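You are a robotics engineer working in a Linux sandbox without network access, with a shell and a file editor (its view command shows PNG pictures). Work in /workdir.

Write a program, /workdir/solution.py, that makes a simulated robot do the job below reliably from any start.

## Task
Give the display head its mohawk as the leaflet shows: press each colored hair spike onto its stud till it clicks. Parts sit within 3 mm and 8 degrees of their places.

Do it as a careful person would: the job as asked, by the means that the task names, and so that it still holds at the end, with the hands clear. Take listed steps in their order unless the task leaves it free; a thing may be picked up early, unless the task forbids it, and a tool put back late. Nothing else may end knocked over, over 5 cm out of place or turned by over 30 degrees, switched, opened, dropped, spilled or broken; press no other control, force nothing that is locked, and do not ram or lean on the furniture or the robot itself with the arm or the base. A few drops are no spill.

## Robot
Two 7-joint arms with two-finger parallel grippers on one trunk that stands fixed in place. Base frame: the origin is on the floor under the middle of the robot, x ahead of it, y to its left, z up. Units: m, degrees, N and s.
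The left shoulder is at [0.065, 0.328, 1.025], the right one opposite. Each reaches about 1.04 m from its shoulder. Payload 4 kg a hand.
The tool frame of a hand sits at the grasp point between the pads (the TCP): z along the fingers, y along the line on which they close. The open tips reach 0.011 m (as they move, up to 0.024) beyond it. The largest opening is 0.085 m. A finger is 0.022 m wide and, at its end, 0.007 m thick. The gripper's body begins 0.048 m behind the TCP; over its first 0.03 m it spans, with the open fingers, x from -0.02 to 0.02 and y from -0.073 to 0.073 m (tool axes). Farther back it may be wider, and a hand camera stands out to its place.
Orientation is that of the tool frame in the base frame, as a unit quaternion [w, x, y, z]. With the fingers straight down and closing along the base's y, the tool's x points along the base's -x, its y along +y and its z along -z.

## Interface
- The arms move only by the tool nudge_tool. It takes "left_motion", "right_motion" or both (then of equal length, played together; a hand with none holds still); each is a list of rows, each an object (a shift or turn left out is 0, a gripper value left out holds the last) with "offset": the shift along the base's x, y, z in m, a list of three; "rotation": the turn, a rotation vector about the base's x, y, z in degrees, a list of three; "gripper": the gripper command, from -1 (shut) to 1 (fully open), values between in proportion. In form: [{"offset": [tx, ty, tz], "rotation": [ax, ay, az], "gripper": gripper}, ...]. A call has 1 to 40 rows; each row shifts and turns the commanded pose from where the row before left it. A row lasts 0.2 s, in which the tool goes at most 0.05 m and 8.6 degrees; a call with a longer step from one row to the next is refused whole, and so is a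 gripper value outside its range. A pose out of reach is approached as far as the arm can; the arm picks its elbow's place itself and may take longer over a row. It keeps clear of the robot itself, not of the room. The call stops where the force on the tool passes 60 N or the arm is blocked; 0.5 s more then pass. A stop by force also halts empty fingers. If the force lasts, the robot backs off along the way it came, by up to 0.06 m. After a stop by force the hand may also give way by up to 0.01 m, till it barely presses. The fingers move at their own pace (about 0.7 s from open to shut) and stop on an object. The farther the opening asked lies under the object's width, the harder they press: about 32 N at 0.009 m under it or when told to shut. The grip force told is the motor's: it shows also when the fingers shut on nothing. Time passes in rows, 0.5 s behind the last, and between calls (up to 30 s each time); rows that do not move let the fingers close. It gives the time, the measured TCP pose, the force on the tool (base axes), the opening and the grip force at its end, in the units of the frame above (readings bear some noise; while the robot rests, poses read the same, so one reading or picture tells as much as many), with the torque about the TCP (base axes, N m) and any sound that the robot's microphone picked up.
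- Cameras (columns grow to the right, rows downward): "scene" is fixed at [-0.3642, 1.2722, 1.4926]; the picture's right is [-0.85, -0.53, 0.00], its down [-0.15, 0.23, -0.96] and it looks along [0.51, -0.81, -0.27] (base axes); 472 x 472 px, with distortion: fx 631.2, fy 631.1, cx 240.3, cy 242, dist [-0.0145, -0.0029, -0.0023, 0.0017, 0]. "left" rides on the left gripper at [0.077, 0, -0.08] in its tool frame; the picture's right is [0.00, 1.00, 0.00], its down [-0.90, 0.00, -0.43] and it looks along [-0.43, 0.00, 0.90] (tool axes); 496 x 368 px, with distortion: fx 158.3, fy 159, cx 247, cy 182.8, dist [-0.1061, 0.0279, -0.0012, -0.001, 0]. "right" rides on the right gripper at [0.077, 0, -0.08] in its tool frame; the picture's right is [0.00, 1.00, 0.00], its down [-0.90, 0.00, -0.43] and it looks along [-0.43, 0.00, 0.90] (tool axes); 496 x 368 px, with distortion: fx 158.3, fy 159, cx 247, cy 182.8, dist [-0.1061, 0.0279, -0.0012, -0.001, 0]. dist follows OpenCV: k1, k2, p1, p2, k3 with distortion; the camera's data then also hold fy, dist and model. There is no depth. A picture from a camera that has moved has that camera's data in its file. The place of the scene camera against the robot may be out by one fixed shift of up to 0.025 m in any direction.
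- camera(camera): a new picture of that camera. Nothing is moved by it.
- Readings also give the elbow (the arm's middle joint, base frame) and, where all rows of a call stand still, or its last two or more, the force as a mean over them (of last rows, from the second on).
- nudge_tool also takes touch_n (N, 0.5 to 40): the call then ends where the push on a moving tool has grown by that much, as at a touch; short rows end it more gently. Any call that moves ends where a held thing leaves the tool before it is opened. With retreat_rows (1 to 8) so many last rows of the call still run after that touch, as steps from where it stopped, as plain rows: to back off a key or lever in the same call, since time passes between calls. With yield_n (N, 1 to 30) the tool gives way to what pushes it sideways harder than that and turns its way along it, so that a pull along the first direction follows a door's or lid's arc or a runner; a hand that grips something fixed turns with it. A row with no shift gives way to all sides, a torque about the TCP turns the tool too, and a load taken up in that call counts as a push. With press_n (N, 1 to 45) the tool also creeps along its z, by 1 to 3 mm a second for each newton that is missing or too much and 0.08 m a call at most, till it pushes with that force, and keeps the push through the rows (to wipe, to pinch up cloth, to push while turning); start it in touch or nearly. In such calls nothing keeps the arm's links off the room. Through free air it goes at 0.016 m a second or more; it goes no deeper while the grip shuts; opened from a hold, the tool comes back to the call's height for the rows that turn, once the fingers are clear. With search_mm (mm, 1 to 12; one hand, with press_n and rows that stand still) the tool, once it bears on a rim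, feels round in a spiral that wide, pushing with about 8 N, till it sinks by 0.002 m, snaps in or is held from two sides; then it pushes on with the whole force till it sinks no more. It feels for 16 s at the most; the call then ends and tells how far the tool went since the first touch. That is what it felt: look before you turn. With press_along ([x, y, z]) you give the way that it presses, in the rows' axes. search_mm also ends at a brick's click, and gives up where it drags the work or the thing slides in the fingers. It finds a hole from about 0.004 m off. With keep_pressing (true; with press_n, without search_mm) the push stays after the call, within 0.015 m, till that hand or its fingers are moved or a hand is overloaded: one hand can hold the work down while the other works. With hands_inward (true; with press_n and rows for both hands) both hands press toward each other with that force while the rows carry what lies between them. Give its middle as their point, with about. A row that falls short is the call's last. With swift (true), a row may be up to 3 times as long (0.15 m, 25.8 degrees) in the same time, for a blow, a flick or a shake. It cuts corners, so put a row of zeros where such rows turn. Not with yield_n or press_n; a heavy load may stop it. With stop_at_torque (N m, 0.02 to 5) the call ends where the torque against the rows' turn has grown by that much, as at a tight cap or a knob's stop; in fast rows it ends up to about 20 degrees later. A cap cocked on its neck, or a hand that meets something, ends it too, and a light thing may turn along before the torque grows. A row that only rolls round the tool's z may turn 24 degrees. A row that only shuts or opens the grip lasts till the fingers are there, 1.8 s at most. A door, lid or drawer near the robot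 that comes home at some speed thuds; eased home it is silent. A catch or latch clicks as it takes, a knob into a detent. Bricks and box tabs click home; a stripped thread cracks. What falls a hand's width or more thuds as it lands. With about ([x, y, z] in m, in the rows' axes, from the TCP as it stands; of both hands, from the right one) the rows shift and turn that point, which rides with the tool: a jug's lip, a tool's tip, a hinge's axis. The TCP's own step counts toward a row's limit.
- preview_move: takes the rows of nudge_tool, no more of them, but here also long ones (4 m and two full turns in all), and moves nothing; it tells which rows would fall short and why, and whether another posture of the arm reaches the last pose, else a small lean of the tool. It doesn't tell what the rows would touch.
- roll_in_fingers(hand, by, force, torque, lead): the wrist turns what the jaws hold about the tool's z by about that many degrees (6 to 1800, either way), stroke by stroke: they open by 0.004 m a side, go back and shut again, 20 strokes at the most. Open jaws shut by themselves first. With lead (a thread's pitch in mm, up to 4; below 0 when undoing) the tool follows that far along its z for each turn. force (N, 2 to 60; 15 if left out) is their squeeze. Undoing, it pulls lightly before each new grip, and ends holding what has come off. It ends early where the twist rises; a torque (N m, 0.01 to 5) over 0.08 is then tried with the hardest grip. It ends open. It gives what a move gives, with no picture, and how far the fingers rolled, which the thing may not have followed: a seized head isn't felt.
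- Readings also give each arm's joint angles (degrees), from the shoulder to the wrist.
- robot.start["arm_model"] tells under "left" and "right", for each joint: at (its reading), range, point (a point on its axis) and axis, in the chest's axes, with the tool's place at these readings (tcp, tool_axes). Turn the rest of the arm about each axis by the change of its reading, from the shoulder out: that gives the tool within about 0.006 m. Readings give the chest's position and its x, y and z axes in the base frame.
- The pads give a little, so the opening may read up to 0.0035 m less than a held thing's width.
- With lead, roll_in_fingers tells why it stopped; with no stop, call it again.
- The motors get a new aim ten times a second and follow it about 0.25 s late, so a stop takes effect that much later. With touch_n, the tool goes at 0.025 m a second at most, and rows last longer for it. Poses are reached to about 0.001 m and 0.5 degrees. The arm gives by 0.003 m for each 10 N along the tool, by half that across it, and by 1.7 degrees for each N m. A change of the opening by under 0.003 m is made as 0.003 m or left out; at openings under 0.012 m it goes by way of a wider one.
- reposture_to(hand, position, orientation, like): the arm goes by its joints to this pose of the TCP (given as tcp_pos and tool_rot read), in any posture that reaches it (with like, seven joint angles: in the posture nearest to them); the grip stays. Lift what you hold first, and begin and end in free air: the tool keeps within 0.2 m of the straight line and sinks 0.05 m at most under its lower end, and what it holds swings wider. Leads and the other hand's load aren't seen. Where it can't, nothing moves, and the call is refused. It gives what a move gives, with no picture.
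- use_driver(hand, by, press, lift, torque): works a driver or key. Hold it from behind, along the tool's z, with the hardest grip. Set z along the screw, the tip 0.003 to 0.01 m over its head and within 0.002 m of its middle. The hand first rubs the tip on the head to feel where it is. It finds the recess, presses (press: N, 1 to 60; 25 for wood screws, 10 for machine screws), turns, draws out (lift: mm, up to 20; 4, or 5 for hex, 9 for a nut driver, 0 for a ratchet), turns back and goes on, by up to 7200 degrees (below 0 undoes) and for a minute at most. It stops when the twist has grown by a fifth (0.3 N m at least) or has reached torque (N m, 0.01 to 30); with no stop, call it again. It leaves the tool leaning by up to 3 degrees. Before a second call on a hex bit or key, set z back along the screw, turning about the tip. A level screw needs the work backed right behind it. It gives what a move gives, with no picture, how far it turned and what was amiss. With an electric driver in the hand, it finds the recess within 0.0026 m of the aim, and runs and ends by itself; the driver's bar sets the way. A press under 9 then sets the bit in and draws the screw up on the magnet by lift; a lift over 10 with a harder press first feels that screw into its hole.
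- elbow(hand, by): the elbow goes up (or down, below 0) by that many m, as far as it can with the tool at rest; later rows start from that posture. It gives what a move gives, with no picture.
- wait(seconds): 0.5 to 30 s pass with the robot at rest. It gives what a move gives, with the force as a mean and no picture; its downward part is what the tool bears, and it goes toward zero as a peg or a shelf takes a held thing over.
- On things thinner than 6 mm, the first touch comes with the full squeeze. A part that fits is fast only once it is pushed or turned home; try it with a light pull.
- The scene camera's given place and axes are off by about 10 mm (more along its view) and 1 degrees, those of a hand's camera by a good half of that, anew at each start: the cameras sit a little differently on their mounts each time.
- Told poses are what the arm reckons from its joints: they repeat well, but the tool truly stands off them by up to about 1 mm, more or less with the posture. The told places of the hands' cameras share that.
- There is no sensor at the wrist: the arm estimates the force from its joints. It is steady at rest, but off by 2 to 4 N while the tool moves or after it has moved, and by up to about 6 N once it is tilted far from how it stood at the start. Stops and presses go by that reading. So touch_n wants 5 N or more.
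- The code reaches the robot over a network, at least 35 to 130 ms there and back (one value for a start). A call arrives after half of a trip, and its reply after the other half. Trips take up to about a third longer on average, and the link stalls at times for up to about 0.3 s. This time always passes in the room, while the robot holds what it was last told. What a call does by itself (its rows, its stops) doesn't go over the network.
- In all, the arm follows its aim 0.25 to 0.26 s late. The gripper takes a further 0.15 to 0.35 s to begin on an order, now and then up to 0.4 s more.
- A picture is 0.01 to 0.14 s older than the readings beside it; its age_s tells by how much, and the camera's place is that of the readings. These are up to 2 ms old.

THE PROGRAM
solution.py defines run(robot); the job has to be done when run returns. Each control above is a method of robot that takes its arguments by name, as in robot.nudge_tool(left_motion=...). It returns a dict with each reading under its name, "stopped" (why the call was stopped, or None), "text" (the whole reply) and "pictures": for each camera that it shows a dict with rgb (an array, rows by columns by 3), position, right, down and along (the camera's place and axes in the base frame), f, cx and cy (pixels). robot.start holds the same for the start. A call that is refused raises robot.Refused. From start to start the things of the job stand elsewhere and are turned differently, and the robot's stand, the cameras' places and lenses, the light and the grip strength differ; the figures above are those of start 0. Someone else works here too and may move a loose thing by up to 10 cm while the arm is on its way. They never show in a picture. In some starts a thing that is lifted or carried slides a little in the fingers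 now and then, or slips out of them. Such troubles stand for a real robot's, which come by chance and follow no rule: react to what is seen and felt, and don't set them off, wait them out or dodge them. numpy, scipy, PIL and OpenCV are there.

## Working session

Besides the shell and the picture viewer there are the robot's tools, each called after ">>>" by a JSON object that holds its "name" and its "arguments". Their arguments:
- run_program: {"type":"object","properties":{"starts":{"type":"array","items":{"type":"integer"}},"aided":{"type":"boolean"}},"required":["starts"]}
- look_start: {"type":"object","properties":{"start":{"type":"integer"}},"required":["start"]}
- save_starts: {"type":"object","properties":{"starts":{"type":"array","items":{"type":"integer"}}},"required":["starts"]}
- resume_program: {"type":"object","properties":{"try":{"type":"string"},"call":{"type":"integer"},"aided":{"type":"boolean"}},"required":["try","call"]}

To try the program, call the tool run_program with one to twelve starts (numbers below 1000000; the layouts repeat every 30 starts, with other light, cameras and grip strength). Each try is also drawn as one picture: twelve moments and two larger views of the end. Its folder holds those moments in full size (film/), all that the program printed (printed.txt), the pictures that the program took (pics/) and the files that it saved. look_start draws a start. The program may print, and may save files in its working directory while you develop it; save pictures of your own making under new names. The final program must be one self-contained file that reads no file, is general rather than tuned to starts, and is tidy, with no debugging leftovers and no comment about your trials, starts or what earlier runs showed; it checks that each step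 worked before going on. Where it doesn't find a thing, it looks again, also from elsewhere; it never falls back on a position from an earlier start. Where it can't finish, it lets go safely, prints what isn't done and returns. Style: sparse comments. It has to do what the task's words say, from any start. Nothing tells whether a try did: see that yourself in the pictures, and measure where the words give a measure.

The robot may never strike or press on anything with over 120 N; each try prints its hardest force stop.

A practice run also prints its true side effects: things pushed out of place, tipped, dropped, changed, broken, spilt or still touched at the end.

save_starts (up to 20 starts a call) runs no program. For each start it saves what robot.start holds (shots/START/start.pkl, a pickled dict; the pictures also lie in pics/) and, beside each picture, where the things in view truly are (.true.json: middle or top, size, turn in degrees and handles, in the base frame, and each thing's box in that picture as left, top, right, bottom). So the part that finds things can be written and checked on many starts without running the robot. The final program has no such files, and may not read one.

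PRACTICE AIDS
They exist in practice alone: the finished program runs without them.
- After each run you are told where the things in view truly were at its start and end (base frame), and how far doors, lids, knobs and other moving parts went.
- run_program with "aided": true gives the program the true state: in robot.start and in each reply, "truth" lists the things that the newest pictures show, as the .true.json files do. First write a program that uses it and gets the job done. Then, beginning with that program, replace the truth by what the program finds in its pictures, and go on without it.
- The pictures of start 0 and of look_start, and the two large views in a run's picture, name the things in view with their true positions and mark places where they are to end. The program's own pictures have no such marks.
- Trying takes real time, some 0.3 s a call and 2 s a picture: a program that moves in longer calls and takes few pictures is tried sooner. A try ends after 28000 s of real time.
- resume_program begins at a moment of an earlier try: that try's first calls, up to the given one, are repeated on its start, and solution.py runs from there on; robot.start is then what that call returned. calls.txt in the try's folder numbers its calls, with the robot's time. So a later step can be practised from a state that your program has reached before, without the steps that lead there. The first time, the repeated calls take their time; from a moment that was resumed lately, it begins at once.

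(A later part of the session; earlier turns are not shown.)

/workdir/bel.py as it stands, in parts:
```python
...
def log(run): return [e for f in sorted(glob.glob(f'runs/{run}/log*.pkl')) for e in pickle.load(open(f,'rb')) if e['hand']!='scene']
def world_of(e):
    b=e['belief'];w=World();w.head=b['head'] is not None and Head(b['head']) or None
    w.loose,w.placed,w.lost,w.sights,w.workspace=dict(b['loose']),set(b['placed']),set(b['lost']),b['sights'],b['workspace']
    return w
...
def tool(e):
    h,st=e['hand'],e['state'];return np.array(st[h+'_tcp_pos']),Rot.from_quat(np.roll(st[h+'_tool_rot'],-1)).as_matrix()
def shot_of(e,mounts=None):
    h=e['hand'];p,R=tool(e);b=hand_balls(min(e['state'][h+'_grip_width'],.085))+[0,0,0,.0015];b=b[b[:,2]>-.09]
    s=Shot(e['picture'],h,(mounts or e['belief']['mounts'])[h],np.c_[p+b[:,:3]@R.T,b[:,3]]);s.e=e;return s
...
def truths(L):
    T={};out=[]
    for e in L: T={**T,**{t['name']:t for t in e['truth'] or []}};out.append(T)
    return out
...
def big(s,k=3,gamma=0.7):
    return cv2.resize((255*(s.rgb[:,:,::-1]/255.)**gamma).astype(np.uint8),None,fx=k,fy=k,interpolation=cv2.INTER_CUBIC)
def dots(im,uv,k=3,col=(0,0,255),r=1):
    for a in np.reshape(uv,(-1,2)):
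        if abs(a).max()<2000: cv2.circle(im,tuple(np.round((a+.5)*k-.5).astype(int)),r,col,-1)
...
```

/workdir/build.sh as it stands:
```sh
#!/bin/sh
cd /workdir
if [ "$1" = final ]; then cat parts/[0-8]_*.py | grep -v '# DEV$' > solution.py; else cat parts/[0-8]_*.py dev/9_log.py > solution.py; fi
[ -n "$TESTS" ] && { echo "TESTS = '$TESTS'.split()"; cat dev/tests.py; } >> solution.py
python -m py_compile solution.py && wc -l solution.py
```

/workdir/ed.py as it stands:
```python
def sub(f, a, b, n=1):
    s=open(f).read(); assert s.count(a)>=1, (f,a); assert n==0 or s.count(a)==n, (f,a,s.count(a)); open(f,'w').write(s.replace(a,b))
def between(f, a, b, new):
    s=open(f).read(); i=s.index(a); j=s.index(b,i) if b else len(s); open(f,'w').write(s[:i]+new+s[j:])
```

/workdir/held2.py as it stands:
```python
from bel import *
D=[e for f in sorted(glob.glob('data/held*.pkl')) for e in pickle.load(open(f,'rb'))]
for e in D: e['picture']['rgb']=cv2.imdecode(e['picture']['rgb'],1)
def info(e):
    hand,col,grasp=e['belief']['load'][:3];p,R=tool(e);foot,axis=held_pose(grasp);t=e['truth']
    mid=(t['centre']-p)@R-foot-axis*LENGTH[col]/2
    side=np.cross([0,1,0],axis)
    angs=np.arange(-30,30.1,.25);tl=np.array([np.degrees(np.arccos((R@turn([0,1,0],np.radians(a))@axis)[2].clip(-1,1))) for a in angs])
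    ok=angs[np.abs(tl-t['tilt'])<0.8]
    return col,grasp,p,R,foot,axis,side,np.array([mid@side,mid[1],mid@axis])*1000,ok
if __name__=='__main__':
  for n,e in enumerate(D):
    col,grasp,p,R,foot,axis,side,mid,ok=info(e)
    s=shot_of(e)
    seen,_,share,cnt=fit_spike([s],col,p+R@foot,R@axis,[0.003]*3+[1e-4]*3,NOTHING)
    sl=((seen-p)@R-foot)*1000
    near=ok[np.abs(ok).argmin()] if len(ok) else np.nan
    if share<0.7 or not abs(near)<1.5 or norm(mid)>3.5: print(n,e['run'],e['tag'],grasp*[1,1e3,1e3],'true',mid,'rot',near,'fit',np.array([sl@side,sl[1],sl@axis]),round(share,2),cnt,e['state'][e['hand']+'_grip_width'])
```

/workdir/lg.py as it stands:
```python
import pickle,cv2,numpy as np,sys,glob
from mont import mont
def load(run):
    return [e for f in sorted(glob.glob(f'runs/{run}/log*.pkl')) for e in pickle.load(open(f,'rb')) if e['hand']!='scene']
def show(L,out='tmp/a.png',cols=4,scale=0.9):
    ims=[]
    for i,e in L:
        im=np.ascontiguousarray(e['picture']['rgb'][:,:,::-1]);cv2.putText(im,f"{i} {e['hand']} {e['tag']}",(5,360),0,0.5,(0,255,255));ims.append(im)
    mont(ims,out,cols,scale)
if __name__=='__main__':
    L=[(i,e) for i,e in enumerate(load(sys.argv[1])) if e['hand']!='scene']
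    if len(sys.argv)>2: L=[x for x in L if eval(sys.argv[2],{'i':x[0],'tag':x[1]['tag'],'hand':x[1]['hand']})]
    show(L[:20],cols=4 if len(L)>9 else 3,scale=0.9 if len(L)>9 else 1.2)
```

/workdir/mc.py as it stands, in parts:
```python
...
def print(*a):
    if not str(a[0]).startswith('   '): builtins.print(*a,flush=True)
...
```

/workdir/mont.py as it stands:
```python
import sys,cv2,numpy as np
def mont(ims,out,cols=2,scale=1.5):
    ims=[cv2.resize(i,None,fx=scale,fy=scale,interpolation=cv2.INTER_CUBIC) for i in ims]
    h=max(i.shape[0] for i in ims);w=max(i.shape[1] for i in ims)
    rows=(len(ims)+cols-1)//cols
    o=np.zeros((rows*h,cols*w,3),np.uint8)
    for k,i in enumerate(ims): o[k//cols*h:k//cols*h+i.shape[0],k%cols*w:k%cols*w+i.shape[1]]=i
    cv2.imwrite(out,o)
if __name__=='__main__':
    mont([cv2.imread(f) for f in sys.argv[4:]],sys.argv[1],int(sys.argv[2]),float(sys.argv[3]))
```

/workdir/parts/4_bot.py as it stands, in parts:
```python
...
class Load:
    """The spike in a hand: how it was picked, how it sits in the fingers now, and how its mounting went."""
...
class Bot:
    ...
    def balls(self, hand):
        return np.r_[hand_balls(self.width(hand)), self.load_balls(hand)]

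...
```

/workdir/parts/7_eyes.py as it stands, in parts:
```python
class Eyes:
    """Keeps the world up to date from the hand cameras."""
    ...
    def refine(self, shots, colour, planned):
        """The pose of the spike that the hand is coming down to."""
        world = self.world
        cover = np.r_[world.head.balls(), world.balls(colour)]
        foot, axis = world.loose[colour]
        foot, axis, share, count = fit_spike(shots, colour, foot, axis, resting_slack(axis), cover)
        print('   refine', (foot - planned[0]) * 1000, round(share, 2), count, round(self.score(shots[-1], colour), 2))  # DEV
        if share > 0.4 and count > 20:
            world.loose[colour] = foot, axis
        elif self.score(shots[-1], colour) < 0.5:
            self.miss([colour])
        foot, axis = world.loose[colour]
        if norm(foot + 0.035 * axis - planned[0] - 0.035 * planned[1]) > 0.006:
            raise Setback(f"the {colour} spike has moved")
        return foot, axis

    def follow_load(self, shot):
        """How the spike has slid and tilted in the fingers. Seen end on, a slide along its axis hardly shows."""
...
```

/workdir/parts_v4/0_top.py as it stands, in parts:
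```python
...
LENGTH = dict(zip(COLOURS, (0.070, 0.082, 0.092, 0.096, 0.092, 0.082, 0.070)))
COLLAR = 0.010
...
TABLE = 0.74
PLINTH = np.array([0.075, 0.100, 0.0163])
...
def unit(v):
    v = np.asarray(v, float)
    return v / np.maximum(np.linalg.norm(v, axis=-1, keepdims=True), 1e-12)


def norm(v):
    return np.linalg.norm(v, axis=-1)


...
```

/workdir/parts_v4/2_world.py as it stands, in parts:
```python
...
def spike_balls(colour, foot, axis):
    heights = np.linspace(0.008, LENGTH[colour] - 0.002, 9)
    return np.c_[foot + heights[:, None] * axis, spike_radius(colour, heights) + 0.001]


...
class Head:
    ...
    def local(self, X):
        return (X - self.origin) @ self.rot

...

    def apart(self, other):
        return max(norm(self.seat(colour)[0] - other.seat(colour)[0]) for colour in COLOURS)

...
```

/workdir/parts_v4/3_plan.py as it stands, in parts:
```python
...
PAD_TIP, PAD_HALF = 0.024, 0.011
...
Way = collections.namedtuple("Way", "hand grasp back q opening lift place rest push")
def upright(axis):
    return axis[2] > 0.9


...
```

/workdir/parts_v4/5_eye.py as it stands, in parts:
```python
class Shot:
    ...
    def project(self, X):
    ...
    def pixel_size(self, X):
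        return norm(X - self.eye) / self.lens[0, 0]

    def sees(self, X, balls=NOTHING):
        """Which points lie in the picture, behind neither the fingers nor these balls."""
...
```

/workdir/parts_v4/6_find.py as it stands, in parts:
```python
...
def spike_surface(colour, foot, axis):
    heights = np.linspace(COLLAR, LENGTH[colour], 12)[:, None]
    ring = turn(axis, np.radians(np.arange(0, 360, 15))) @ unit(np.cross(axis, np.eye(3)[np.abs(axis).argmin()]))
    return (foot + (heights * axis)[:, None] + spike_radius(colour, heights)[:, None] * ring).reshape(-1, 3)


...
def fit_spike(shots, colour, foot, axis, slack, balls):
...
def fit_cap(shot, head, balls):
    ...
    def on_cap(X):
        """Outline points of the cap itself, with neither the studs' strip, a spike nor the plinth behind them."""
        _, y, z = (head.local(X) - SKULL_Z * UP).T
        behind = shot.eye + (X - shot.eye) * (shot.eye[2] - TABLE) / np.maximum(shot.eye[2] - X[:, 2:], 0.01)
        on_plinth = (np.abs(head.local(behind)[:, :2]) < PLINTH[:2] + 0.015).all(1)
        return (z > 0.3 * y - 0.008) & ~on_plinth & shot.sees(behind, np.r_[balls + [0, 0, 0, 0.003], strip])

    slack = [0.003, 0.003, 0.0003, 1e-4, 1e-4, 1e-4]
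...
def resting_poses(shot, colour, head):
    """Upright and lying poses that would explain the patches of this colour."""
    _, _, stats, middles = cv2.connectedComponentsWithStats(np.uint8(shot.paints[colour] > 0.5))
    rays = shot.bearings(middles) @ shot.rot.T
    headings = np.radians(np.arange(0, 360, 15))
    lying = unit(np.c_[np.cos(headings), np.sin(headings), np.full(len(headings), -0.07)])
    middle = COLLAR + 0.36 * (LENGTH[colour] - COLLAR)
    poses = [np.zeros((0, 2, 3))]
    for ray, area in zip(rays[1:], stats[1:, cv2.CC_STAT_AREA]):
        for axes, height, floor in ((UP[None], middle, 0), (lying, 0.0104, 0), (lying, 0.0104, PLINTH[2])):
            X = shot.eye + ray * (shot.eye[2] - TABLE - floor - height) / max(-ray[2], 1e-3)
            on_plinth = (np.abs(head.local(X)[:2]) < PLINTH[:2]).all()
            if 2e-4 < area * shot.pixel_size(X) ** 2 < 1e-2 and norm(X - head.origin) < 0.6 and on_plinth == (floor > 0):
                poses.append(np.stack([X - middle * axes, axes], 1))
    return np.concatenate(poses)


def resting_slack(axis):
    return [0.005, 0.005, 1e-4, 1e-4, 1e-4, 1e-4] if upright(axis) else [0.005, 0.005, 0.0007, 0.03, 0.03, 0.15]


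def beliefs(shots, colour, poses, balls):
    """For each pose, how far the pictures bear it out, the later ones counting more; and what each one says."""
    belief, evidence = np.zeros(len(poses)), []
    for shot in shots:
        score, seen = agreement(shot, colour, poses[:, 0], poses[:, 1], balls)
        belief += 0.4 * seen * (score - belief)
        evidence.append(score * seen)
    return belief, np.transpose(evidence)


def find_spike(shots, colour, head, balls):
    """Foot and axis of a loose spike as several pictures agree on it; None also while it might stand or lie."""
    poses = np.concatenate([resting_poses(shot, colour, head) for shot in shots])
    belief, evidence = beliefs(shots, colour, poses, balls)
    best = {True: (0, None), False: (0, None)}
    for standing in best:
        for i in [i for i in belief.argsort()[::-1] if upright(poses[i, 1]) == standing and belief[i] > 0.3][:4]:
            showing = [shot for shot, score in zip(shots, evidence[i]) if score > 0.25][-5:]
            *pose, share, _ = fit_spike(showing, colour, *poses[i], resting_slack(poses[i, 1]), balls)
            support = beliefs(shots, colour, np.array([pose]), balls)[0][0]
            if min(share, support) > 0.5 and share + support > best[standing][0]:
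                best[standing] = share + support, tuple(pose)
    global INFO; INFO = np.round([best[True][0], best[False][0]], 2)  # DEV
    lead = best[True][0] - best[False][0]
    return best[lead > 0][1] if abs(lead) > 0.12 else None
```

```bash
cd /workdir && python - <<'E'
from bel import *
L=log('019_start16');T=truths(L)
for i,e in enumerate(L):
    if e['state']['time']>1100: 
        b=e['belief'];print(i,e['state']['time'],e['hand'],e['tag'],b['loose'].get('orange'),T[i]['orange hair spike']['centre'])
print(L[-1]['belief']['head'],L[-1]['belief']['workspace'])
E
python lg.py 019_start16 "i in (103,104,105,106,107,108,109,110,111,112,113,114,115,116,117,118)"
```

```text
86 1100.3 left inspect (array([ 0.54, -0.19,  0.75]), array([-0.86,  0.51, -0.06])) [0.511, -0.179, 0.75]
87 1116.4 left reach orange (array([ 0.54, -0.19,  0.75]), array([-0.86,  0.51, -0.06])) [0.511, -0.179, 0.75]
88 1121.1 left reach orange (array([ 0.54, -0.2 ,  0.75]), array([-0.86,  0.51,  0.04])) [0.511, -0.179, 0.75]
89 1125.1 left reach orange (array([ 0.54, -0.2 ,  0.75]), array([-0.86,  0.51,  0.03])) [0.511, -0.179, 0.75]
90 1140.5 left set_down orange None [0.56, -0.201, 0.883]
91 1182.1 right inspect (array([ 0.56, -0.2 ,  0.74]), array([0., 0., 1.])) [0.56, -0.2, 0.775]
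92 1202.5 right reach orange (array([ 0.56, -0.2 ,  0.74]), array([0., 0., 1.])) [0.56, -0.2, 0.775]
93 1207.2 right reach orange (array([ 0.56, -0.2 ,  0.74]), array([0., 0., 1.])) [0.56, -0.2, 0.775]
94 1211.3 right reach orange (array([ 0.56, -0.2 ,  0.74]), array([0., 0., 1.])) [0.56, -0.2, 0.775]
95 1239.8 right search None [0.204, -0.093, 0.057]
96 1258.5 right search None [0.204, -0.093, 0.057]
97 1262.5 right search None [0.204, -0.093, 0.057]
98 1266.8 right search None [0.204, -0.093, 0.057]
99 1294.6 left inspect (array([0.66, 0.27, 0.76]), array([ 0.37,  0.87, -0.32])) [0.204, -0.093, 0.057]
100 1305.0 left reach orange (array([0.66, 0.27, 0.76]), array([ 0.37,  0.87, -0.32])) [0.204, -0.093, 0.057]
101 1317.0 left search None [0.204, -0.093, 0.057]
102 1335.2 left search None [0.204, -0.093, 0.057]
103 1339.0 left search None [0.204, -0.093, 0.057]
104 1343.7 left search None [0.204, -0.093, 0.057]
105 1352.2 left search None [0.204, -0.093, 0.057]
106 1356.5 left search None [0.204, -0.093, 0.057]
107 1374.1 right search None [0.204, -0.093, 0.057]
108 1393.8 right search None [0.204, -0.093, 0.057]
109 1398.8 right search None [0.204, -0.093, 0.057]
110 1403.7 right search None [0.204, -0.093, 0.057]
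111 1410.1 right search None [0.204, -0.093, 0.057]
112 1414.2 right search None [0.204, -0.093, 0.057]
113 1439.3 right inspect (array([0.66, 0.27, 0.76]), array([ 0.4 ,  0.87, -0.29])) [0.204, -0.093, 0.057]
114 1456.0 right reach orange (array([0.66, 0.27, 0.76]), array([ 0.4 ,  0.87, -0.29])) [0.204, -0.093, 0.057]
115 1470.8 right search None [0.204, -0.093, 0.057]
116 1489.4 right search None [0.204, -0.093, 0.057]
117 1495.3 right search None [0.204, -0.093, 0.057]
118 1525.5 right inspect (array([0.66, 0.27, 0.76]), array([ 0.45,  0.88, -0.14])) [0.204, -0.093, 0.057]
119 1540.0 right reach orange (array([0.66, 0.27, 0.76]), array([ 0.45,  0.88, -0.14])) [0.204, -0.093, 0.057]
120 1554.6 right search None [0.204, -0.093, 0.057]
121 1573.3 right search None [0.204, -0.093, 0.057]
122 1579.2 right search None [0.204, -0.093, 0.057]
123 1583.4 right search None [0.204, -0.093, 0.057]
124 1610.7 left inspect (array([0.66, 0.27, 0.76]), array([ 0.4 ,  0.85, -0.33])) [0.204, -0.093, 0.057]
125 1627.5 left reach orange (array([0.66, 0.27, 0.76]), array([ 0.4 ,  0.85, -0.33])) [0.204, -0.093, 0.057]
126 1638.4 left search None [0.204, -0.093, 0.057]
127 1656.6 left search None [0.204, -0.093, 0.057]
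128 1660.9 left search None [0.204, -0.093, 0.057]
129 1665.7 left search None [0.204, -0.093, 0.057]
130 1687.0 left search None [0.204, -0.093, 0.057]
131 1691.4 left search None [0.204, -0.093, 0.057]
132 1717.3 right search None [0.204, -0.093, 0.057]
133 1737.9 right search None [0.204, -0.093, 0.057]
134 1742.7 right search None [0.204, -0.093, 0.057]
135 1747.7 right search None [0.204, -0.093, 0.057]
136 1754.1 right search None [0.204, -0.093, 0.057]
137 1758.3 right search None [0.204, -0.093, 0.057]
138 1785.5 left inspect (array([0.66, 0.27, 0.76]), array([ 0.41,  0.86, -0.3 ])) [0.204, -0.093, 0.057]
139 1795.1 left reach orange (array([0.66, 0.27, 0.76]), array([ 0.41,  0.86, -0.3 ])) [0.204, -0.093, 0.057]
[ 0.56 -0.01  0.74  0.1 ] [[ 0.61  0.11  0.74]
 [ 0.54  0.13  0.74]
 [ 0.63  0.18  0.74]
 [ 0.59 -0.2   0.74]
 [ 0.72 -0.19  0.74]
 [ 0.69 -0.26  0.74]
 [ 0.76  0.07  0.74]]
```

View /workdir/tmp/a.png

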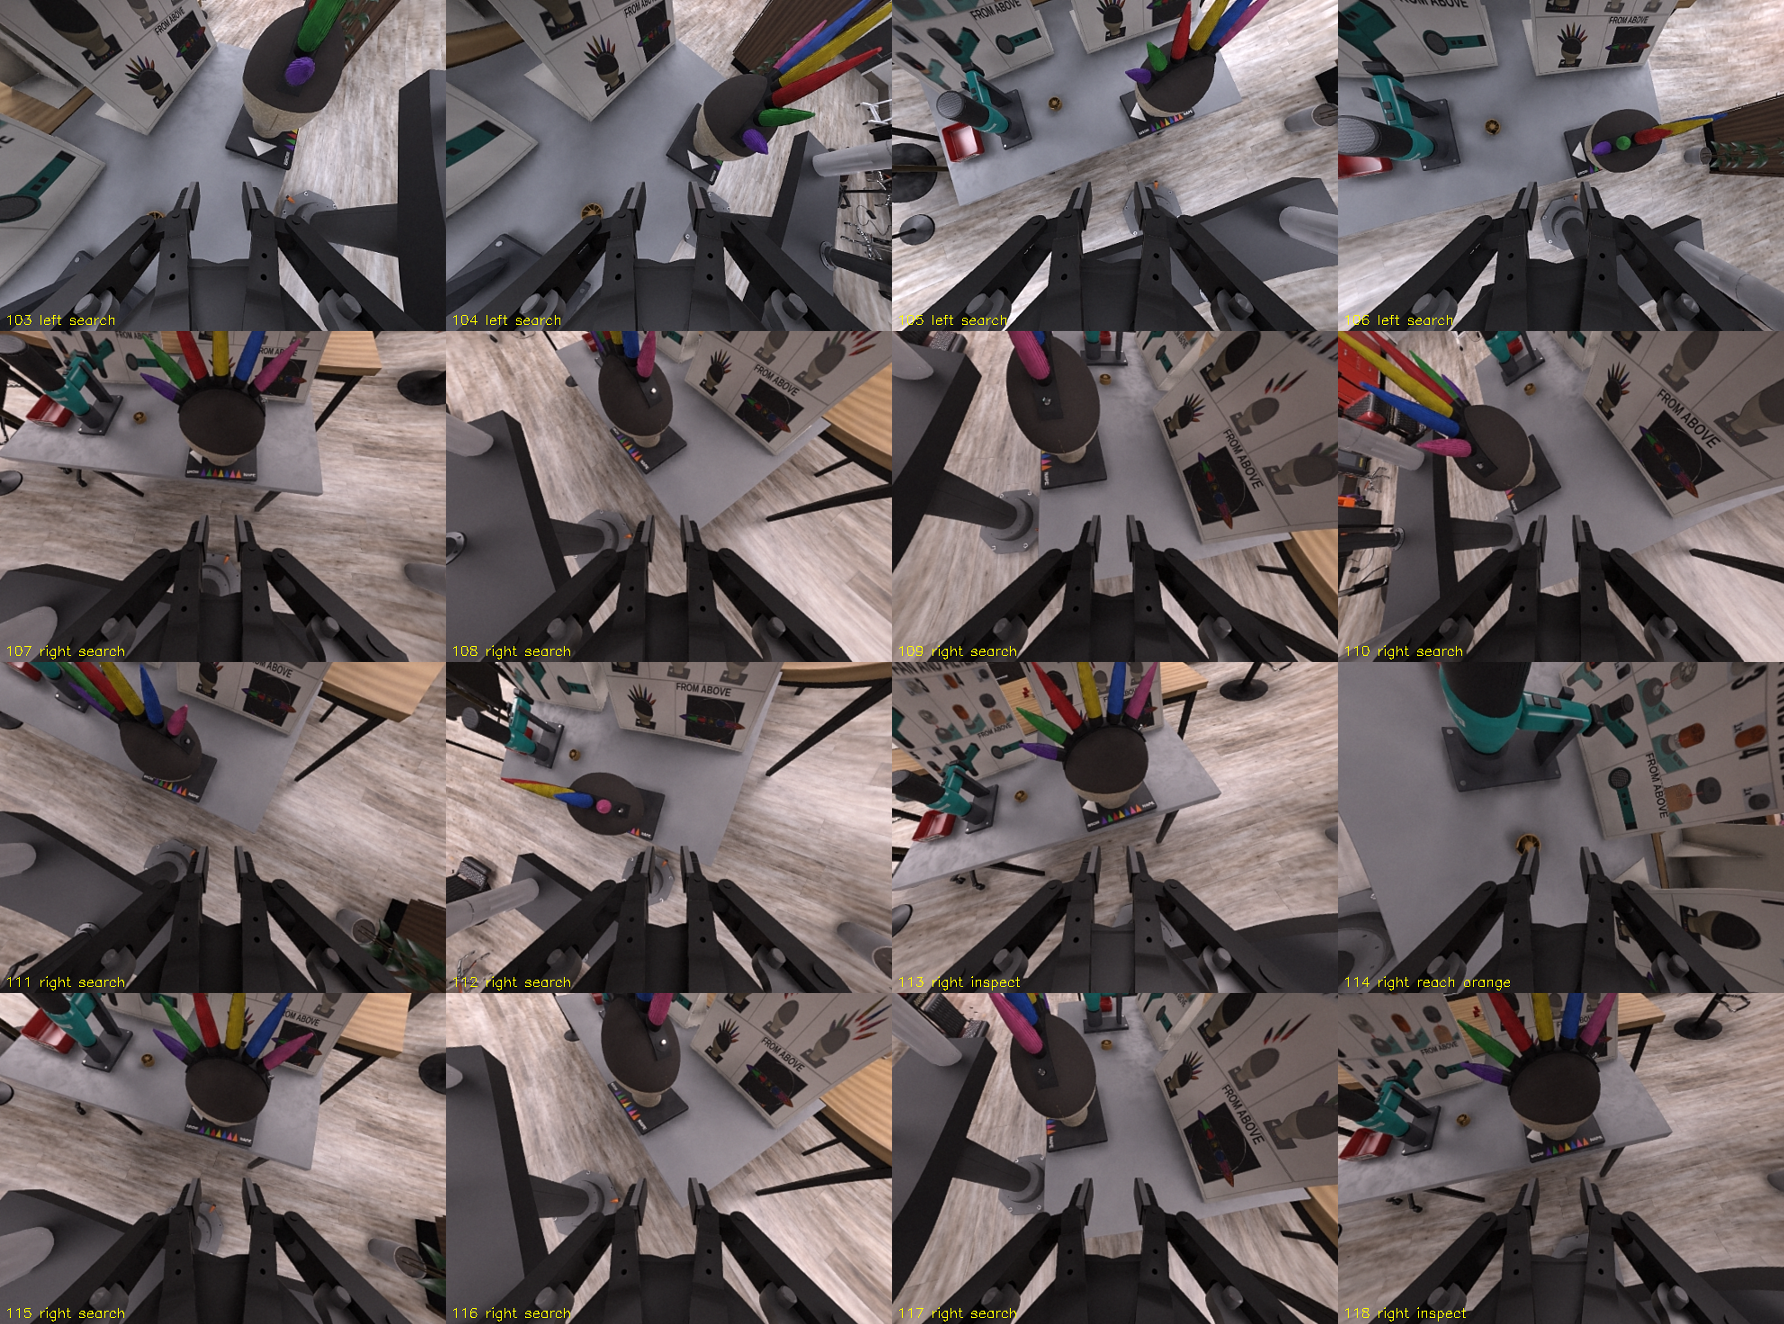

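```bash
cd /workdir && cat > conf.py <<'E'
from bel import *
import bel
for run in sys.argv[1:]:
    L=log(run);T=truths(L);shots=[]
    for i,e in enumerate(L):
        if e['tag'] not in('search','survey') or not e['belief']['head'] is not None: shots=[];continue
        nxt=L[min(i+1,len(L)-1)]
        if e['tag']=='survey':
            if nxt['tag']=='survey': continue
            shots=[shot_of(x,nxt['belief']['mounts']) for x in L[max(0,i-23):i+1]]
        else: shots.append(shot_of(e))
        w=world_of(e);w.head=Head(nxt['belief']['head']);out=[]
        for c in sorted(w.lost):
            pose=find_spike(shots,c,w.head,np.r_[w.head.balls(),w.balls()])
            t=T[i].get(c+' hair spike')
            out.append(f"{c} {bel.INFO} "+(f"err {norm(pose[0]+pose[1]*LENGTH[c]/2-t['centre'])*1000:.0f} az {pose[1][2]:.2f} z {pose[0][2]:.3f}" if pose else 'None'))
        print(run,i,e['tag'],len(shots),'; '.join(o if e['tag']=='search' else o.split(' az')[0] for o in out))
E
python conf.py 019_start16 017_start3 017_start6 018_start11 018_start10 017_start8 019_start13 019_start15 019_start18 019_start21 019_start23
```

```text
019_start16 17 survey 18 blue [1.89 0.  ] err 0; green [1.97 0.  ] err 3; orange [1.99 1.5 ] err 3; pink [1.98 1.23] err 1; purple [1.98 1.5 ] err 2; red [1.96 1.59] err 2; yellow [1.96 0.  ] err 1
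019_start16 22 search 1 purple [0 0] None
019_start16 23 search 2 purple [0 0] None
019_start16 24 search 3 purple [0 0] None
019_start16 25 search 4 purple [0.   1.49] err 3 az -0.06 z 0.754
019_start16 43 search 1 purple [0 0] None
019_start16 44 search 2 purple [0.   1.48] err 1 az -0.07 z 0.753
019_start16 49 search 1 purple [0 0] None
019_start16 50 search 2 purple [0.   1.47] err 3 az -0.07 z 0.754
019_start16 66 search 1 orange [0 0] None
019_start16 67 search 2 orange [0.   1.55] err 4 az -0.06 z 0.752
019_start16 95 search 1 orange [0 0] None
019_start16 96 search 2 orange [0 0] None
019_start16 97 search 3 orange [0 0] None
019_start16 98 search 4 orange [0.   1.24] err 926 az -0.32 z 0.762
019_start16 101 search 1 orange [0 0] None
019_start16 102 search 2 orange [0 0] None
019_start16 103 search 3 orange [0 0] None
019_start16 104 search 4 orange [0 0] None
019_start16 105 search 5 orange [0 0] None
019_start16 106 search 6 orange [0 0] None
019_start16 107 search 7 orange [0 0] None
019_start16 108 search 8 orange [0 0] None
019_start16 109 search 9 orange [0 0] None
019_start16 110 search 10 orange [0 0] None
019_start16 111 search 11 orange [0 0] None
019_start16 112 search 12 orange [0.   1.24] err 926 az -0.29 z 0.760
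019_start16 115 search 1 orange [0 0] None
019_start16 116 search 2 orange [0 0] None
019_start16 117 search 3 orange [0.   1.06] err 925 az -0.14 z 0.755
019_start16 120 search 1 orange [0 0] None
019_start16 121 search 2 orange [0 0] None
019_start16 122 search 3 orange [0 0] None
019_start16 123 search 4 orange [0.   1.29] err 926 az -0.33 z 0.762
019_start16 126 search 1 orange [0 0] None
019_start16 127 search 2 orange [0 0] None
019_start16 128 search 3 orange [0 0] None
019_start16 129 search 4 orange [0 0] None
019_start16 130 search 5 orange [0 0] None
019_start16 131 search 6 orange [0 0] None
019_start16 132 search 7 orange [0 0] None
019_start16 133 search 8 orange [0 0] None
019_start16 134 search 9 orange [0 0] None
019_start16 135 search 10 orange [0 0] None
019_start16 136 search 11 orange [0 0] None
019_start16 137 search 12 orange [0.   1.28] err 925 az -0.30 z 0.761
018_start11 17 survey 18 blue [1.99 0.  ] err 2; green [1.59 0.  ] err 3; orange [2.   1.46] err 4; pink [1.97 0.  ] err 1; purple [1.98 0.  ] err 2; red [1.99 0.  ] err 1; yellow [1.98 0.  ] err 2
018_start11 33 search 1 green [0 0] None
018_start11 34 search 2 green [0 0] None
018_start11 35 search 3 green [0 0] None
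018_start11 36 search 4 green [0 0] None
018_start11 37 search 5 green [0 0] None
018_start11 38 search 6 green [0 0] None
018_start11 39 search 7 green [0.   1.59] err 2 az -0.07 z 0.753
018_start11 55 search 1 green [0 0] None
018_start11 56 search 2 green [0.   1.56] err 3 az -0.08 z 0.753
018_start10 17 survey 18 blue [1.98 0.  ] err 0; green [1.93 1.08] err 0; orange [1.95 1.35] err 1; pink [1.98 1.06] err 1; purple [1.93 1.59] err 2; red [1.98 0.  ] err 1; yellow [1.93 1.25] err 2
018_start10 33 search 1 green [0 0] None
018_start10 34 search 2 green [0 0] None
018_start10 35 search 3 green [0 0] None
018_start10 36 search 4 green [0 0] None
018_start10 37 search 5 green [0 0] None
018_start10 38 search 6 green [0 0] None
018_start10 39 search 7 green [0 0] None
018_start10 40 search 8 green [0 0] None
018_start10 41 search 9 green [0 0] None
018_start10 42 search 10 green [0 0] None
018_start10 43 search 11 green [0 0] None
018_start10 44 search 12 green [0 0] None
018_start10 45 search 13 green [0 0] None
018_start10 46 search 14 green [0 0] None
018_start10 47 search 15 green [0 0] None
018_start10 48 search 16 green [0 0] None
018_start10 49 search 17 green [0 0] None
018_start10 50 search 18 green [0 0] None
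018_start10 51 search 19 green [0 0] None
018_start10 52 search 20 green [0 0] None
018_start10 53 search 21 green [0 0] None
018_start10 54 search 22 green [0 0] None
018_start10 55 search 23 green [0 0] None
018_start10 56 search 24 green [0 0] None
018_start10 57 search 25 green [0 0] None
018_start10 58 search 26 green [0 0] None
018_start10 59 search 27 green [0 0] None
018_start10 60 search 28 green [0 0] None
018_start10 61 search 29 green [0 0] None
018_start10 62 search 30 green [0 0] None
018_start10 63 search 31 green [0 0] None
018_start10 64 search 32 green [0 0] None
018_start10 65 search 33 green [0 0] None
018_start10 66 search 34 green [0 0] None
018_start10 67 search 35 green [0 0] None
018_start10 68 search 36 green [0 0] None
018_start10 69 search 37 green [0 0] None
018_start10 70 search 38 green [0 0] None
018_start10 71 search 39 green [0 0] None
018_start10 72 search 40 green [0 0] None
018_start10 73 search 41 green [0 0] None
018_start10 74 search 42 green [0 0] None
018_start10 75 search 43 green [0 0] None
018_start10 76 search 44 green [0 0] None
018_start10 77 search 45 green [0 0] None
018_start10 78 search 46 green [0 0] None
018_start10 79 search 47 green [0 0] None
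018_start10 80 search 48 green [0 0] None
018_start10 81 search 49 green [0 0] None
018_start10 82 search 50 green [0 0] None
018_start10 83 search 51 green [0 0] None
018_start10 84 search 52 green [0 0] None
018_start10 85 search 53 green [0 0] None
018_start10 86 search 54 green [0 0] None
018_start10 87 search 55 green [0 0] None
018_start10 88 search 56 green [0 0] None
018_start10 89 search 57 green [0 0] None
018_start10 90 search 58 green [0 0] None
018_start10 91 search 59 green [0 0] None
018_start10 92 search 60 green [0 0] None
019_start13 17 survey 18 blue [1.99 1.11] err 1; green [1.97 1.37] err 1; orange [1.97 1.56] err 2; pink [1.9  1.11] err 1; purple [1.98 1.14] err 0; red [2. 0.] err 1; yellow [1.92 1.25] err 1
019_start15 17 survey 18 blue [1.96 1.18] err 1; green [1.9 0. ] err 1; orange [1.97 1.52] err 2; pink [1.96 0.  ] err 1; purple [1.99 1.19] err 0; red [2. 0.] err 1; yellow [1.95 1.28] err 1
019_start18 17 survey 18 blue [1.97 0.  ] err 1; green [1.87 1.16] err 2; orange [2. 0.] err 1; pink [2. 0.] err 1; purple [2. 0.] err 1; red [2. 0.] err 1; yellow [1.99 1.25] err 1
019_start21 17 survey 18 blue [1.99 0.  ] err 1; green [1.93 1.47] err 3; orange [1.99 0.  ] err 3; pink [2. 0.] err 1; purple [0 0] None; red [2. 0.] err 1; yellow [1.94 1.38] err 4
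019_start21 18 search 19 purple [0 0] None
019_start21 19 search 20 purple [0 0] None
019_start21 20 search 21 purple [1.64 0.  ] err 2 az 1.00 z 0.740
019_start23 17 survey 18 blue [1.97 0.  ] err 2; green [1.9  1.52] err 2; orange [1.93 1.66] err 3; pink [1.95 0.  ] err 2; purple [2. 0.] err 3; red [1.96 1.34] err 4; yellow [1.91 0.  ] err 1
```

```bash
cd /workdir && cat > lyg.py <<'E'
from bel import *
ims=[]
for run in sys.argv[1:]:
  L=log(run);T=truths(L)
  for i,e in enumerate(L):
    if e['tag'].startswith('reach') and L[i+1]['tag']!=e['tag'] and L[i-2]['tag']==e['tag']:
        c=e['tag'].split()[1];w=world_of(L[i-2])
        if upright(w.loose[c][1]): continue
        t=T[i][c+' hair spike'];print(run,i,c,t['centre'],t['tilt'],'next',L[i+1]['tag'])
        for slack in ([0.005, 0.005, 0.0007, 0.03, 0.03, 0.15],[0.005, 0.005, 0.0003, 0.01, 0.01, 0.15]):
          foot,axis=w.loose[c];shots=[]
          print('   before',(foot+axis*LENGTH[c]/2-t['centre'])*1000,axis[2].round(2))
          for x in L[i-2:i+1]:
            shots.append(shot_of(x))
            foot,axis,share,n=fit_spike(shots,c,foot,axis,slack,np.r_[w.head.balls(),w.balls(c)])
            p,R=tool(x);low=min((p+R@[sx*PAD_HALF,0,PAD_TIP])[2] for sx in(1,-1))-TABLE
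            print('     ',(foot+axis*LENGTH[c]/2-t['centre'])*1000,axis[2].round(2),round(share,2),'pad low',round(low*1000,1))
        im=big(shots[-1],2);dots(im,shots[-1].project(spike_surface(c,foot,axis)),2);ims.append(im[200:700,250:750])
mont(ims,'tmp/a.png',4,0.8)
E
python lyg.py 019_start16 018_start11 017_start6 017_start3
```

```text
019_start16 41 purple [0.714, -0.249, 0.75] 94 next set_down purple
   before [ 0.25 -2.9   1.35] -0.06
      [-1.27 -0.57  1.27] -0.02 0.97 pad low 115.2
      [-1.44  0.27  1.35] 0.01 1.0 pad low 53.7
      [-1.39 -1.56  4.15] 0.01 1.0 pad low 5.4
   before [ 0.25 -2.9   1.35] -0.06
      [-1.24 -0.74  1.33] -0.06 0.97 pad low 115.2
      [-1.37 -0.06  1.31] -0.06 0.97 pad low 53.7
      [-1.37 -0.28  2.5 ] -0.03 0.98 pad low 5.4
019_start16 48 purple [0.679, -0.224, 0.75] 94 next search
   before [ 0.32 -1.06  0.23] -0.07
      [-1.81  0.21  0.19] -0.01 1.0 pad low 112.9
      [-1.95  0.49  0.78] -0.01 1.0 pad low 53.1
      [-1.81 -1.7   3.29] -0.01 0.99 pad low 3.9
   before [ 0.32 -1.06  0.23] -0.07
      [-1.73 -0.1   0.21] -0.07 0.99 pad low 112.9
      [-2.    0.94  0.22] -0.04 0.99 pad low 53.1
      [-1.9  -0.91  2.63] -0.03 0.98 pad low 3.9
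019_start16 54 purple [0.682, -0.212, 0.75] 93 next set_down purple
   before [-0.18 -2.62  1.73] -0.07
      [-0.79 -1.92  1.62] -0.02 0.99 pad low 114.9
      [-0.81 -2.45  3.02] -0.02 0.99 pad low 54.1
      [-0.94 -3.3   3.74] -0.04 0.96 pad low 6.2
   before [-0.18 -2.62  1.73] -0.07
      [-0.77 -2.34  1.71] -0.07 0.96 pad low 114.9
      [-0.84 -1.21  1.77] -0.05 0.99 pad low 54.1
      [-0.94 -2.87  3.45] -0.04 0.96 pad low 6.2
019_start16 89 orange [0.511, -0.179, 0.75] 94 next set_down orange
   before [-2.4   2.61  0.09] -0.06
      [-1.24  1.78  0.01] 0.04 1.0 pad low 113.6
      [-1.3   1.77  0.33] 0.03 1.0 pad low 52.0
      [-1.51  1.9   0.27] -0.02 0.96 pad low 3.4
   before [-2.4   2.61  0.09] -0.06
      [-1.95  2.21  0.07] -0.06 0.95 pad low 113.6
      [-1.12  1.68  0.07] 0.01 0.99 pad low 52.0
      [-1.33  1.81  0.08] -0.01 0.96 pad low 3.4Traceback (most recent call last):
  File "/workdir/lyg.py", line 6, in <module>
    if e['tag'].startswith('reach') and L[i+1]['tag']!=e['tag'] and L[i-2]['tag']==e['tag']:
                                        ~^^^^^
IndexError: list index out of range
```

View /workdir/tmp/a.png

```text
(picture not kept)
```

```bash
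cd /workdir && grep -n "resting_slack" parts/*.py mc*.py; cat > tmp/e.py <<'E'
from ed import *
between('parts/6_find.py','def resting_slack','def beliefs','''def fit_resting(shots, colour, foot, axis, head, balls):
    """A loose spike stands or lies level, unless it lies across the plinth's edge."""
    over = head.over_plinth(spike_balls(colour, foot, axis)[:, :3])
    slack = [0.005, 0.005, 3e-5, 1e-4, 1e-4, 1e-4 if upright(axis) else 0.15]
    if over.any() and not over.all():
        slack[2:5] = 0.0007, 0.03, 0.03
    return fit_spike(shots, colour, foot, axis, slack, balls)


''')
sub('parts/6_find.py','fit_spike(showing, colour, *poses[i], resting_slack(poses[i, 1]), balls)','fit_resting(showing, colour, *poses[i], head, balls)')
sub('parts/6_find.py','''            on_plinth = (np.abs(head.local(X)[:2]) < PLINTH[:2]).all()
            if 2e-4 < area * shot.pixel_size(X) ** 2 < 1e-2 and norm(X - head.origin) < 0.6 and on_plinth == (floor > 0):
''','''            sized = 2e-4 < area * shot.pixel_size(X) ** 2 < 1e-2
            if sized and norm(X - head.origin) < 0.6 and head.over_plinth(X) == (floor > 0):
''')
sub('parts/6_find.py','''        on_plinth = (np.abs(head.local(behind)[:, :2]) < PLINTH[:2] + 0.015).all(1)
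        return (z > 0.3 * y - 0.008) & ~on_plinth & shot.sees(behind, np.r_[balls + [0, 0, 0, 0.003], strip])
''','''        clear = ~head.over_plinth(behind, 0.015) & shot.sees(behind, np.r_[balls + [0, 0, 0, 0.003], strip])
        return (z > 0.3 * y - 0.008) & clear
''')
sub('parts/6_find.py','''            if min(share, support) > 0.5 and''','''            SHARES.append((standing, round(float(share), 2), round(float(support), 2)))  # DEV
            if min(share, support) > 0.5 and''')
sub('parts/6_find.py','''    best = {True: (0, None), False: (0, None)}
''','''    best = {True: (0, None), False: (0, None)}
    global SHARES; SHARES = []  # DEV
''')
sub('parts/2_world.py','''    def apart(self, other):''','''    def over_plinth(self, X, margin=0):
        return (np.abs(self.local(X)[..., :2]) < PLINTH[:2] + margin).all(-1)

    def apart(self, other):''')
sub('parts/7_eyes.py','''        foot, axis = world.loose[colour]
        foot, axis, share, count = fit_spike(shots, colour, foot, axis, resting_slack(axis), cover)
''','''        foot, axis, share, count = fit_resting(shots, colour, *world.loose[colour], world.head, cover)
''')
E
PYTHONPATH=$PYTHONPATH:. python tmp/e.py
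cat > lyg.py <<'E'
from bel import *
for run in sys.argv[1:]:
  L=log(run);T=truths(L)
  for i,e in enumerate(L[:-1]):
    if e['tag'].startswith('reach') and L[i+1]['tag']!=e['tag'] and L[i-2]['tag']==e['tag']:
        c=e['tag'].split()[1];w=world_of(L[i-2])
        if upright(w.loose[c][1]): continue
        t=T[i][c+' hair spike'];print(run,i,c,t['centre'],t['tilt'],'next',L[i+1]['tag'])
        foot,axis=w.loose[c];shots=[]
        m=COLLAR+.36*(LENGTH[c]-COLLAR);X=foot+m*axis;X[2]=TABLE+.0104;axis=unit([*unit(axis[:2]),-.07]);foot=X-m*axis
        for x in L[i-2:i+1]:
            shots.append(shot_of(x))
            foot,axis,share,n=fit_resting(shots,c,foot,axis,w.head,np.r_[w.head.balls(),w.balls(c)])
            print('     ',(foot+axis*LENGTH[c]/2-t['centre'])*1000,axis[2].round(2),round(share,2))
E
python lyg.py 019_start16 018_start11
sed -i 's/{bel.INFO} "/{bel.INFO} {max(bel.SHARES,key=lambda s:s[1]+s[2],default=None)} "/' conf.py; python conf.py 019_start16 018_start11 019_start21 | grep -v "None None$"
```

```text
parts/6_find.py:189:def resting_slack(axis):
parts/6_find.py:211:            *pose, share, _ = fit_spike(showing, colour, *poses[i], resting_slack(poses[i, 1]), balls)
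parts/7_eyes.py:107:        foot, axis, share, count = fit_spike(shots, colour, foot, axis, resting_slack(axis), cover)
019_start16 41 purple [0.714, -0.249, 0.75] 94 next set_down purple
      [-1.28 -0.04  0.16] -0.07 0.97
      [-1.4   0.76  0.16] -0.07 0.99
      [-1.38  1.64  0.16] -0.07 0.93
019_start16 48 purple [0.679, -0.224, 0.75] 94 next search
      [-1.73 -0.08  0.16] -0.07 0.99
      [-1.96  0.84  0.16] -0.07 0.99
      [-2.19  1.91  0.17] -0.07 0.87
019_start16 54 purple [0.682, -0.212, 0.75] 93 next set_down purple
      [-0.85 -0.94  0.16] -0.07 0.96
      [-0.88  0.52  0.16] -0.07 0.94
      [-0.98  1.46  0.17] -0.07 0.8
019_start16 89 orange [0.511, -0.179, 0.75] 94 next set_down orange
      [-2.08  2.28  0.16] -0.07 0.94
      [-1.91  2.17  0.16] -0.07 0.92
      [-1.87  2.12  0.16] -0.07 0.91
018_start11 54 green [0.673, -0.141, 0.75] 96 next search
      [-2.72  1.19  0.04] -0.07 0.93
      [-2.6   1.21  0.04] -0.07 0.92
      [-2.16  1.16  0.04] -0.07 0.88
018_start11 60 green [0.574, -0.133, 0.75] 96 next set_down green
      [-2.06  0.67  0.04] -0.07 0.98
      [-2.35  0.59  0.04] -0.07 0.98
      [-2.56  0.58  0.04] -0.07 0.98
019_start16 17 survey 18 blue [1.89 0.  ] (True, 0.99, 0.9) err 0; green [1.97 0.  ] (True, 0.98, 0.99) err 3; orange [1.99 0.  ] (True, 1.0, 0.99) err 3; pink [1.98 0.  ] (True, 0.98, 1.0) err 1; purple [1.98 0.  ] (True, 0.99, 0.99) err 2; red [1.96 1.34] (True, 0.96, 1.0) err 2; yellow [1.96 0.  ] (True, 0.98, 0.98) err 1
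019_start16 24 search 3 purple [0 0] (False, 0.76, 0.33) None
019_start16 25 search 4 purple [0.   1.47] (False, 0.87, 0.6) err 3 az -0.07 z 0.753
019_start16 43 search 1 purple [0 0] (False, 0.84, 0.33) None
019_start16 44 search 2 purple [0.   1.48] (False, 0.88, 0.6) err 1 az -0.07 z 0.753
019_start16 49 search 1 purple [0 0] (False, 0.88, 0.36) None
019_start16 50 search 2 purple [0.  1.5] (False, 0.88, 0.62) err 2 az -0.07 z 0.753
019_start16 66 search 1 orange [0 0] (False, 0.97, 0.4) None
019_start16 67 search 2 orange [0.   1.55] (False, 0.97, 0.58) err 4 az -0.07 z 0.753
019_start16 97 search 3 orange [0 0] (False, 0.61, 0.22) None
019_start16 98 search 4 orange [0 0] (False, 0.46, 0.54) None
019_start16 104 search 4 orange [0 0] (True, 0.5, 0.26) None
019_start16 105 search 5 orange [0 0] (True, 0.38, 0.29) None
019_start16 106 search 6 orange [0 0] (False, 0.26, 0.43) None
019_start16 107 search 7 orange [0 0] (False, 0.31, 0.55) None
019_start16 108 search 8 orange [0 0] (False, 0.31, 0.55) None
019_start16 109 search 9 orange [0 0] (False, 0.29, 0.65) None
019_start16 110 search 10 orange [0 0] (False, 0.34, 0.71) None
019_start16 111 search 11 orange [0 0] (False, 0.34, 0.71) None
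019_start16 112 search 12 orange [0 0] (False, 0.36, 0.65) None
019_start16 115 search 1 orange [0 0] (False, 0.5, 0.31) None
019_start16 116 search 2 orange [0 0] (False, 0.5, 0.31) None
019_start16 117 search 3 orange [0 0] (False, 0.45, 0.49) None
019_start16 120 search 1 orange [0 0] (False, 0.7, 0.15) None
019_start16 121 search 2 orange [0 0] (False, 0.7, 0.15) None
019_start16 122 search 3 orange [0 0] (False, 0.53, 0.49) None
019_start16 123 search 4 orange [0 0] (False, 0.5, 0.6) None
019_start16 127 search 2 orange [0 0] (False, 0.38, 0.34) None
019_start16 128 search 3 orange [0 0] (False, 0.38, 0.34) None
019_start16 129 search 4 orange [0 0] (False, 0.38, 0.34) None
019_start16 130 search 5 orange [0 0] (True, 0.45, 0.3) None
019_start16 131 search 6 orange [0 0] (True, 0.46, 0.34) None
019_start16 132 search 7 orange [0 0] (False, 0.3, 0.52) None
019_start16 133 search 8 orange [0 0] (False, 0.3, 0.52) None
019_start16 134 search 9 orange [0 0] (False, 0.35, 0.56) None
019_start16 135 search 10 orange [0 0] (False, 0.39, 0.69) None
019_start16 136 search 11 orange [0 0] (False, 0.41, 0.68) None
019_start16 137 search 12 orange [0 0] (False, 0.43, 0.68) None
018_start11 17 survey 18 blue [1.99 0.  ] (True, 0.99, 1.0) err 2; green [1.59 0.  ] (True, 0.83, 0.76) err 3; orange [2. 0.] (True, 1.0, 1.0) err 4; pink [1.97 0.  ] (True, 0.97, 1.0) err 1; purple [1.98 0.  ] (True, 0.99, 0.99) err 2; red [1.98 0.  ] (True, 0.98, 1.0) err 1; yellow [1.98 0.  ] (True, 0.98, 1.0) err 2
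018_start11 33 search 1 green [0 0] (False, 0.96, 0.4) None
018_start11 34 search 2 green [0 0] (False, 0.96, 0.4) None
018_start11 35 search 3 green [0 0] (False, 0.96, 0.4) None
018_start11 36 search 4 green [0 0] (False, 0.96, 0.4) None
018_start11 37 search 5 green [0 0] (False, 0.96, 0.4) None
018_start11 38 search 6 green [0 0] (False, 0.96, 0.4) None
018_start11 39 search 7 green [0.   1.59] (False, 0.96, 0.64) err 2 az -0.07 z 0.753
018_start11 55 search 1 green [0 0] (False, 0.92, 0.4) None
018_start11 56 search 2 green [0.   1.56] (False, 0.92, 0.64) err 3 az -0.07 z 0.753
019_start21 17 survey 18 blue [1.99 0.  ] (True, 0.99, 1.0) err 1; green [1.93 0.  ] (True, 0.94, 0.99) err 3; orange [1.99 0.  ] (True, 0.99, 1.0) err 3; pink [2. 0.] (True, 1.0, 1.0) err 1; purple [0 0] (False, 0.35, 0.17) None; red [2. 0.] (True, 1.0, 1.0) err 1; yellow [1.94 1.3 ] (True, 0.97, 0.98) err 4
019_start21 18 search 19 purple [0 0] (True, 0.23, 0.48) None
019_start21 19 search 20 purple [0 0] (True, 1.0, 0.4) None
019_start21 20 search 21 purple [1.64 0.  ] (True, 1.0, 0.64) err 2 az 1.00 z 0.740
```

```bash
cd /workdir && python - <<'E'
from ed import *
sub('parts/6_find.py','if min(share, support) > 0.5 and share','if share > 0.6 and support > 0.5 and share')
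E
cat > held4.py <<'E'
from held2 import *
import types,bel
bel.print=lambda *a:None
t0=time.time()
for n,e in enumerate(D):
    col,grasp,p,R,foot,axis,side,mid,ok=info(e)
    load=Load(col,Way(e['hand'],grasp,*[None]*7),0.023)
    me=types.SimpleNamespace(bot=types.SimpleNamespace(load=load,pose=lambda h:(p,R),width=lambda h:0))
    Eyes.follow_load(me,shot_of(e))
    if load.grasp[0]!=grasp[0]: print(n,e['run'],e['tag'],grasp*[1,1e3,1e3],load.grasp[0]-grasp[0],'true',-ok[[0,-1]] if len(ok) else None,load.aside*1000,mid)
print((time.time()-t0)/len(D))
E
python held4.py; python lint.py; ./build.sh final
```

```text
105 016_start9 mount blue [35. 30. 12.] 4.0 true [  1.25 -27.  ] [-0.53  0.33 -0.43] [-0.2   0.73 -1.01]
163 019_start15 mount blue [45. 24. 12.] 4.0 true [6.25 4.75] [-1.01  0.95 -1.17] [-0.2  -0.22 -2.77]
164 019_start15 mount blue [45. 24. 12.] 7.0 true [8.5 7. ] [-1.76  0.81 -2.26] [ 0.33  0.02 -3.4 ]
0.22895082217805526
undefined set()
unused {'_', '__getattr__', 'INFO'}
long [(1625, 155), (1639, 178), (1640, 214), (1646, 195), (1647, 130), (1648, 130), (1672, 34256), (1677, 144), (1685, 1525)]
1600 solution.py
```

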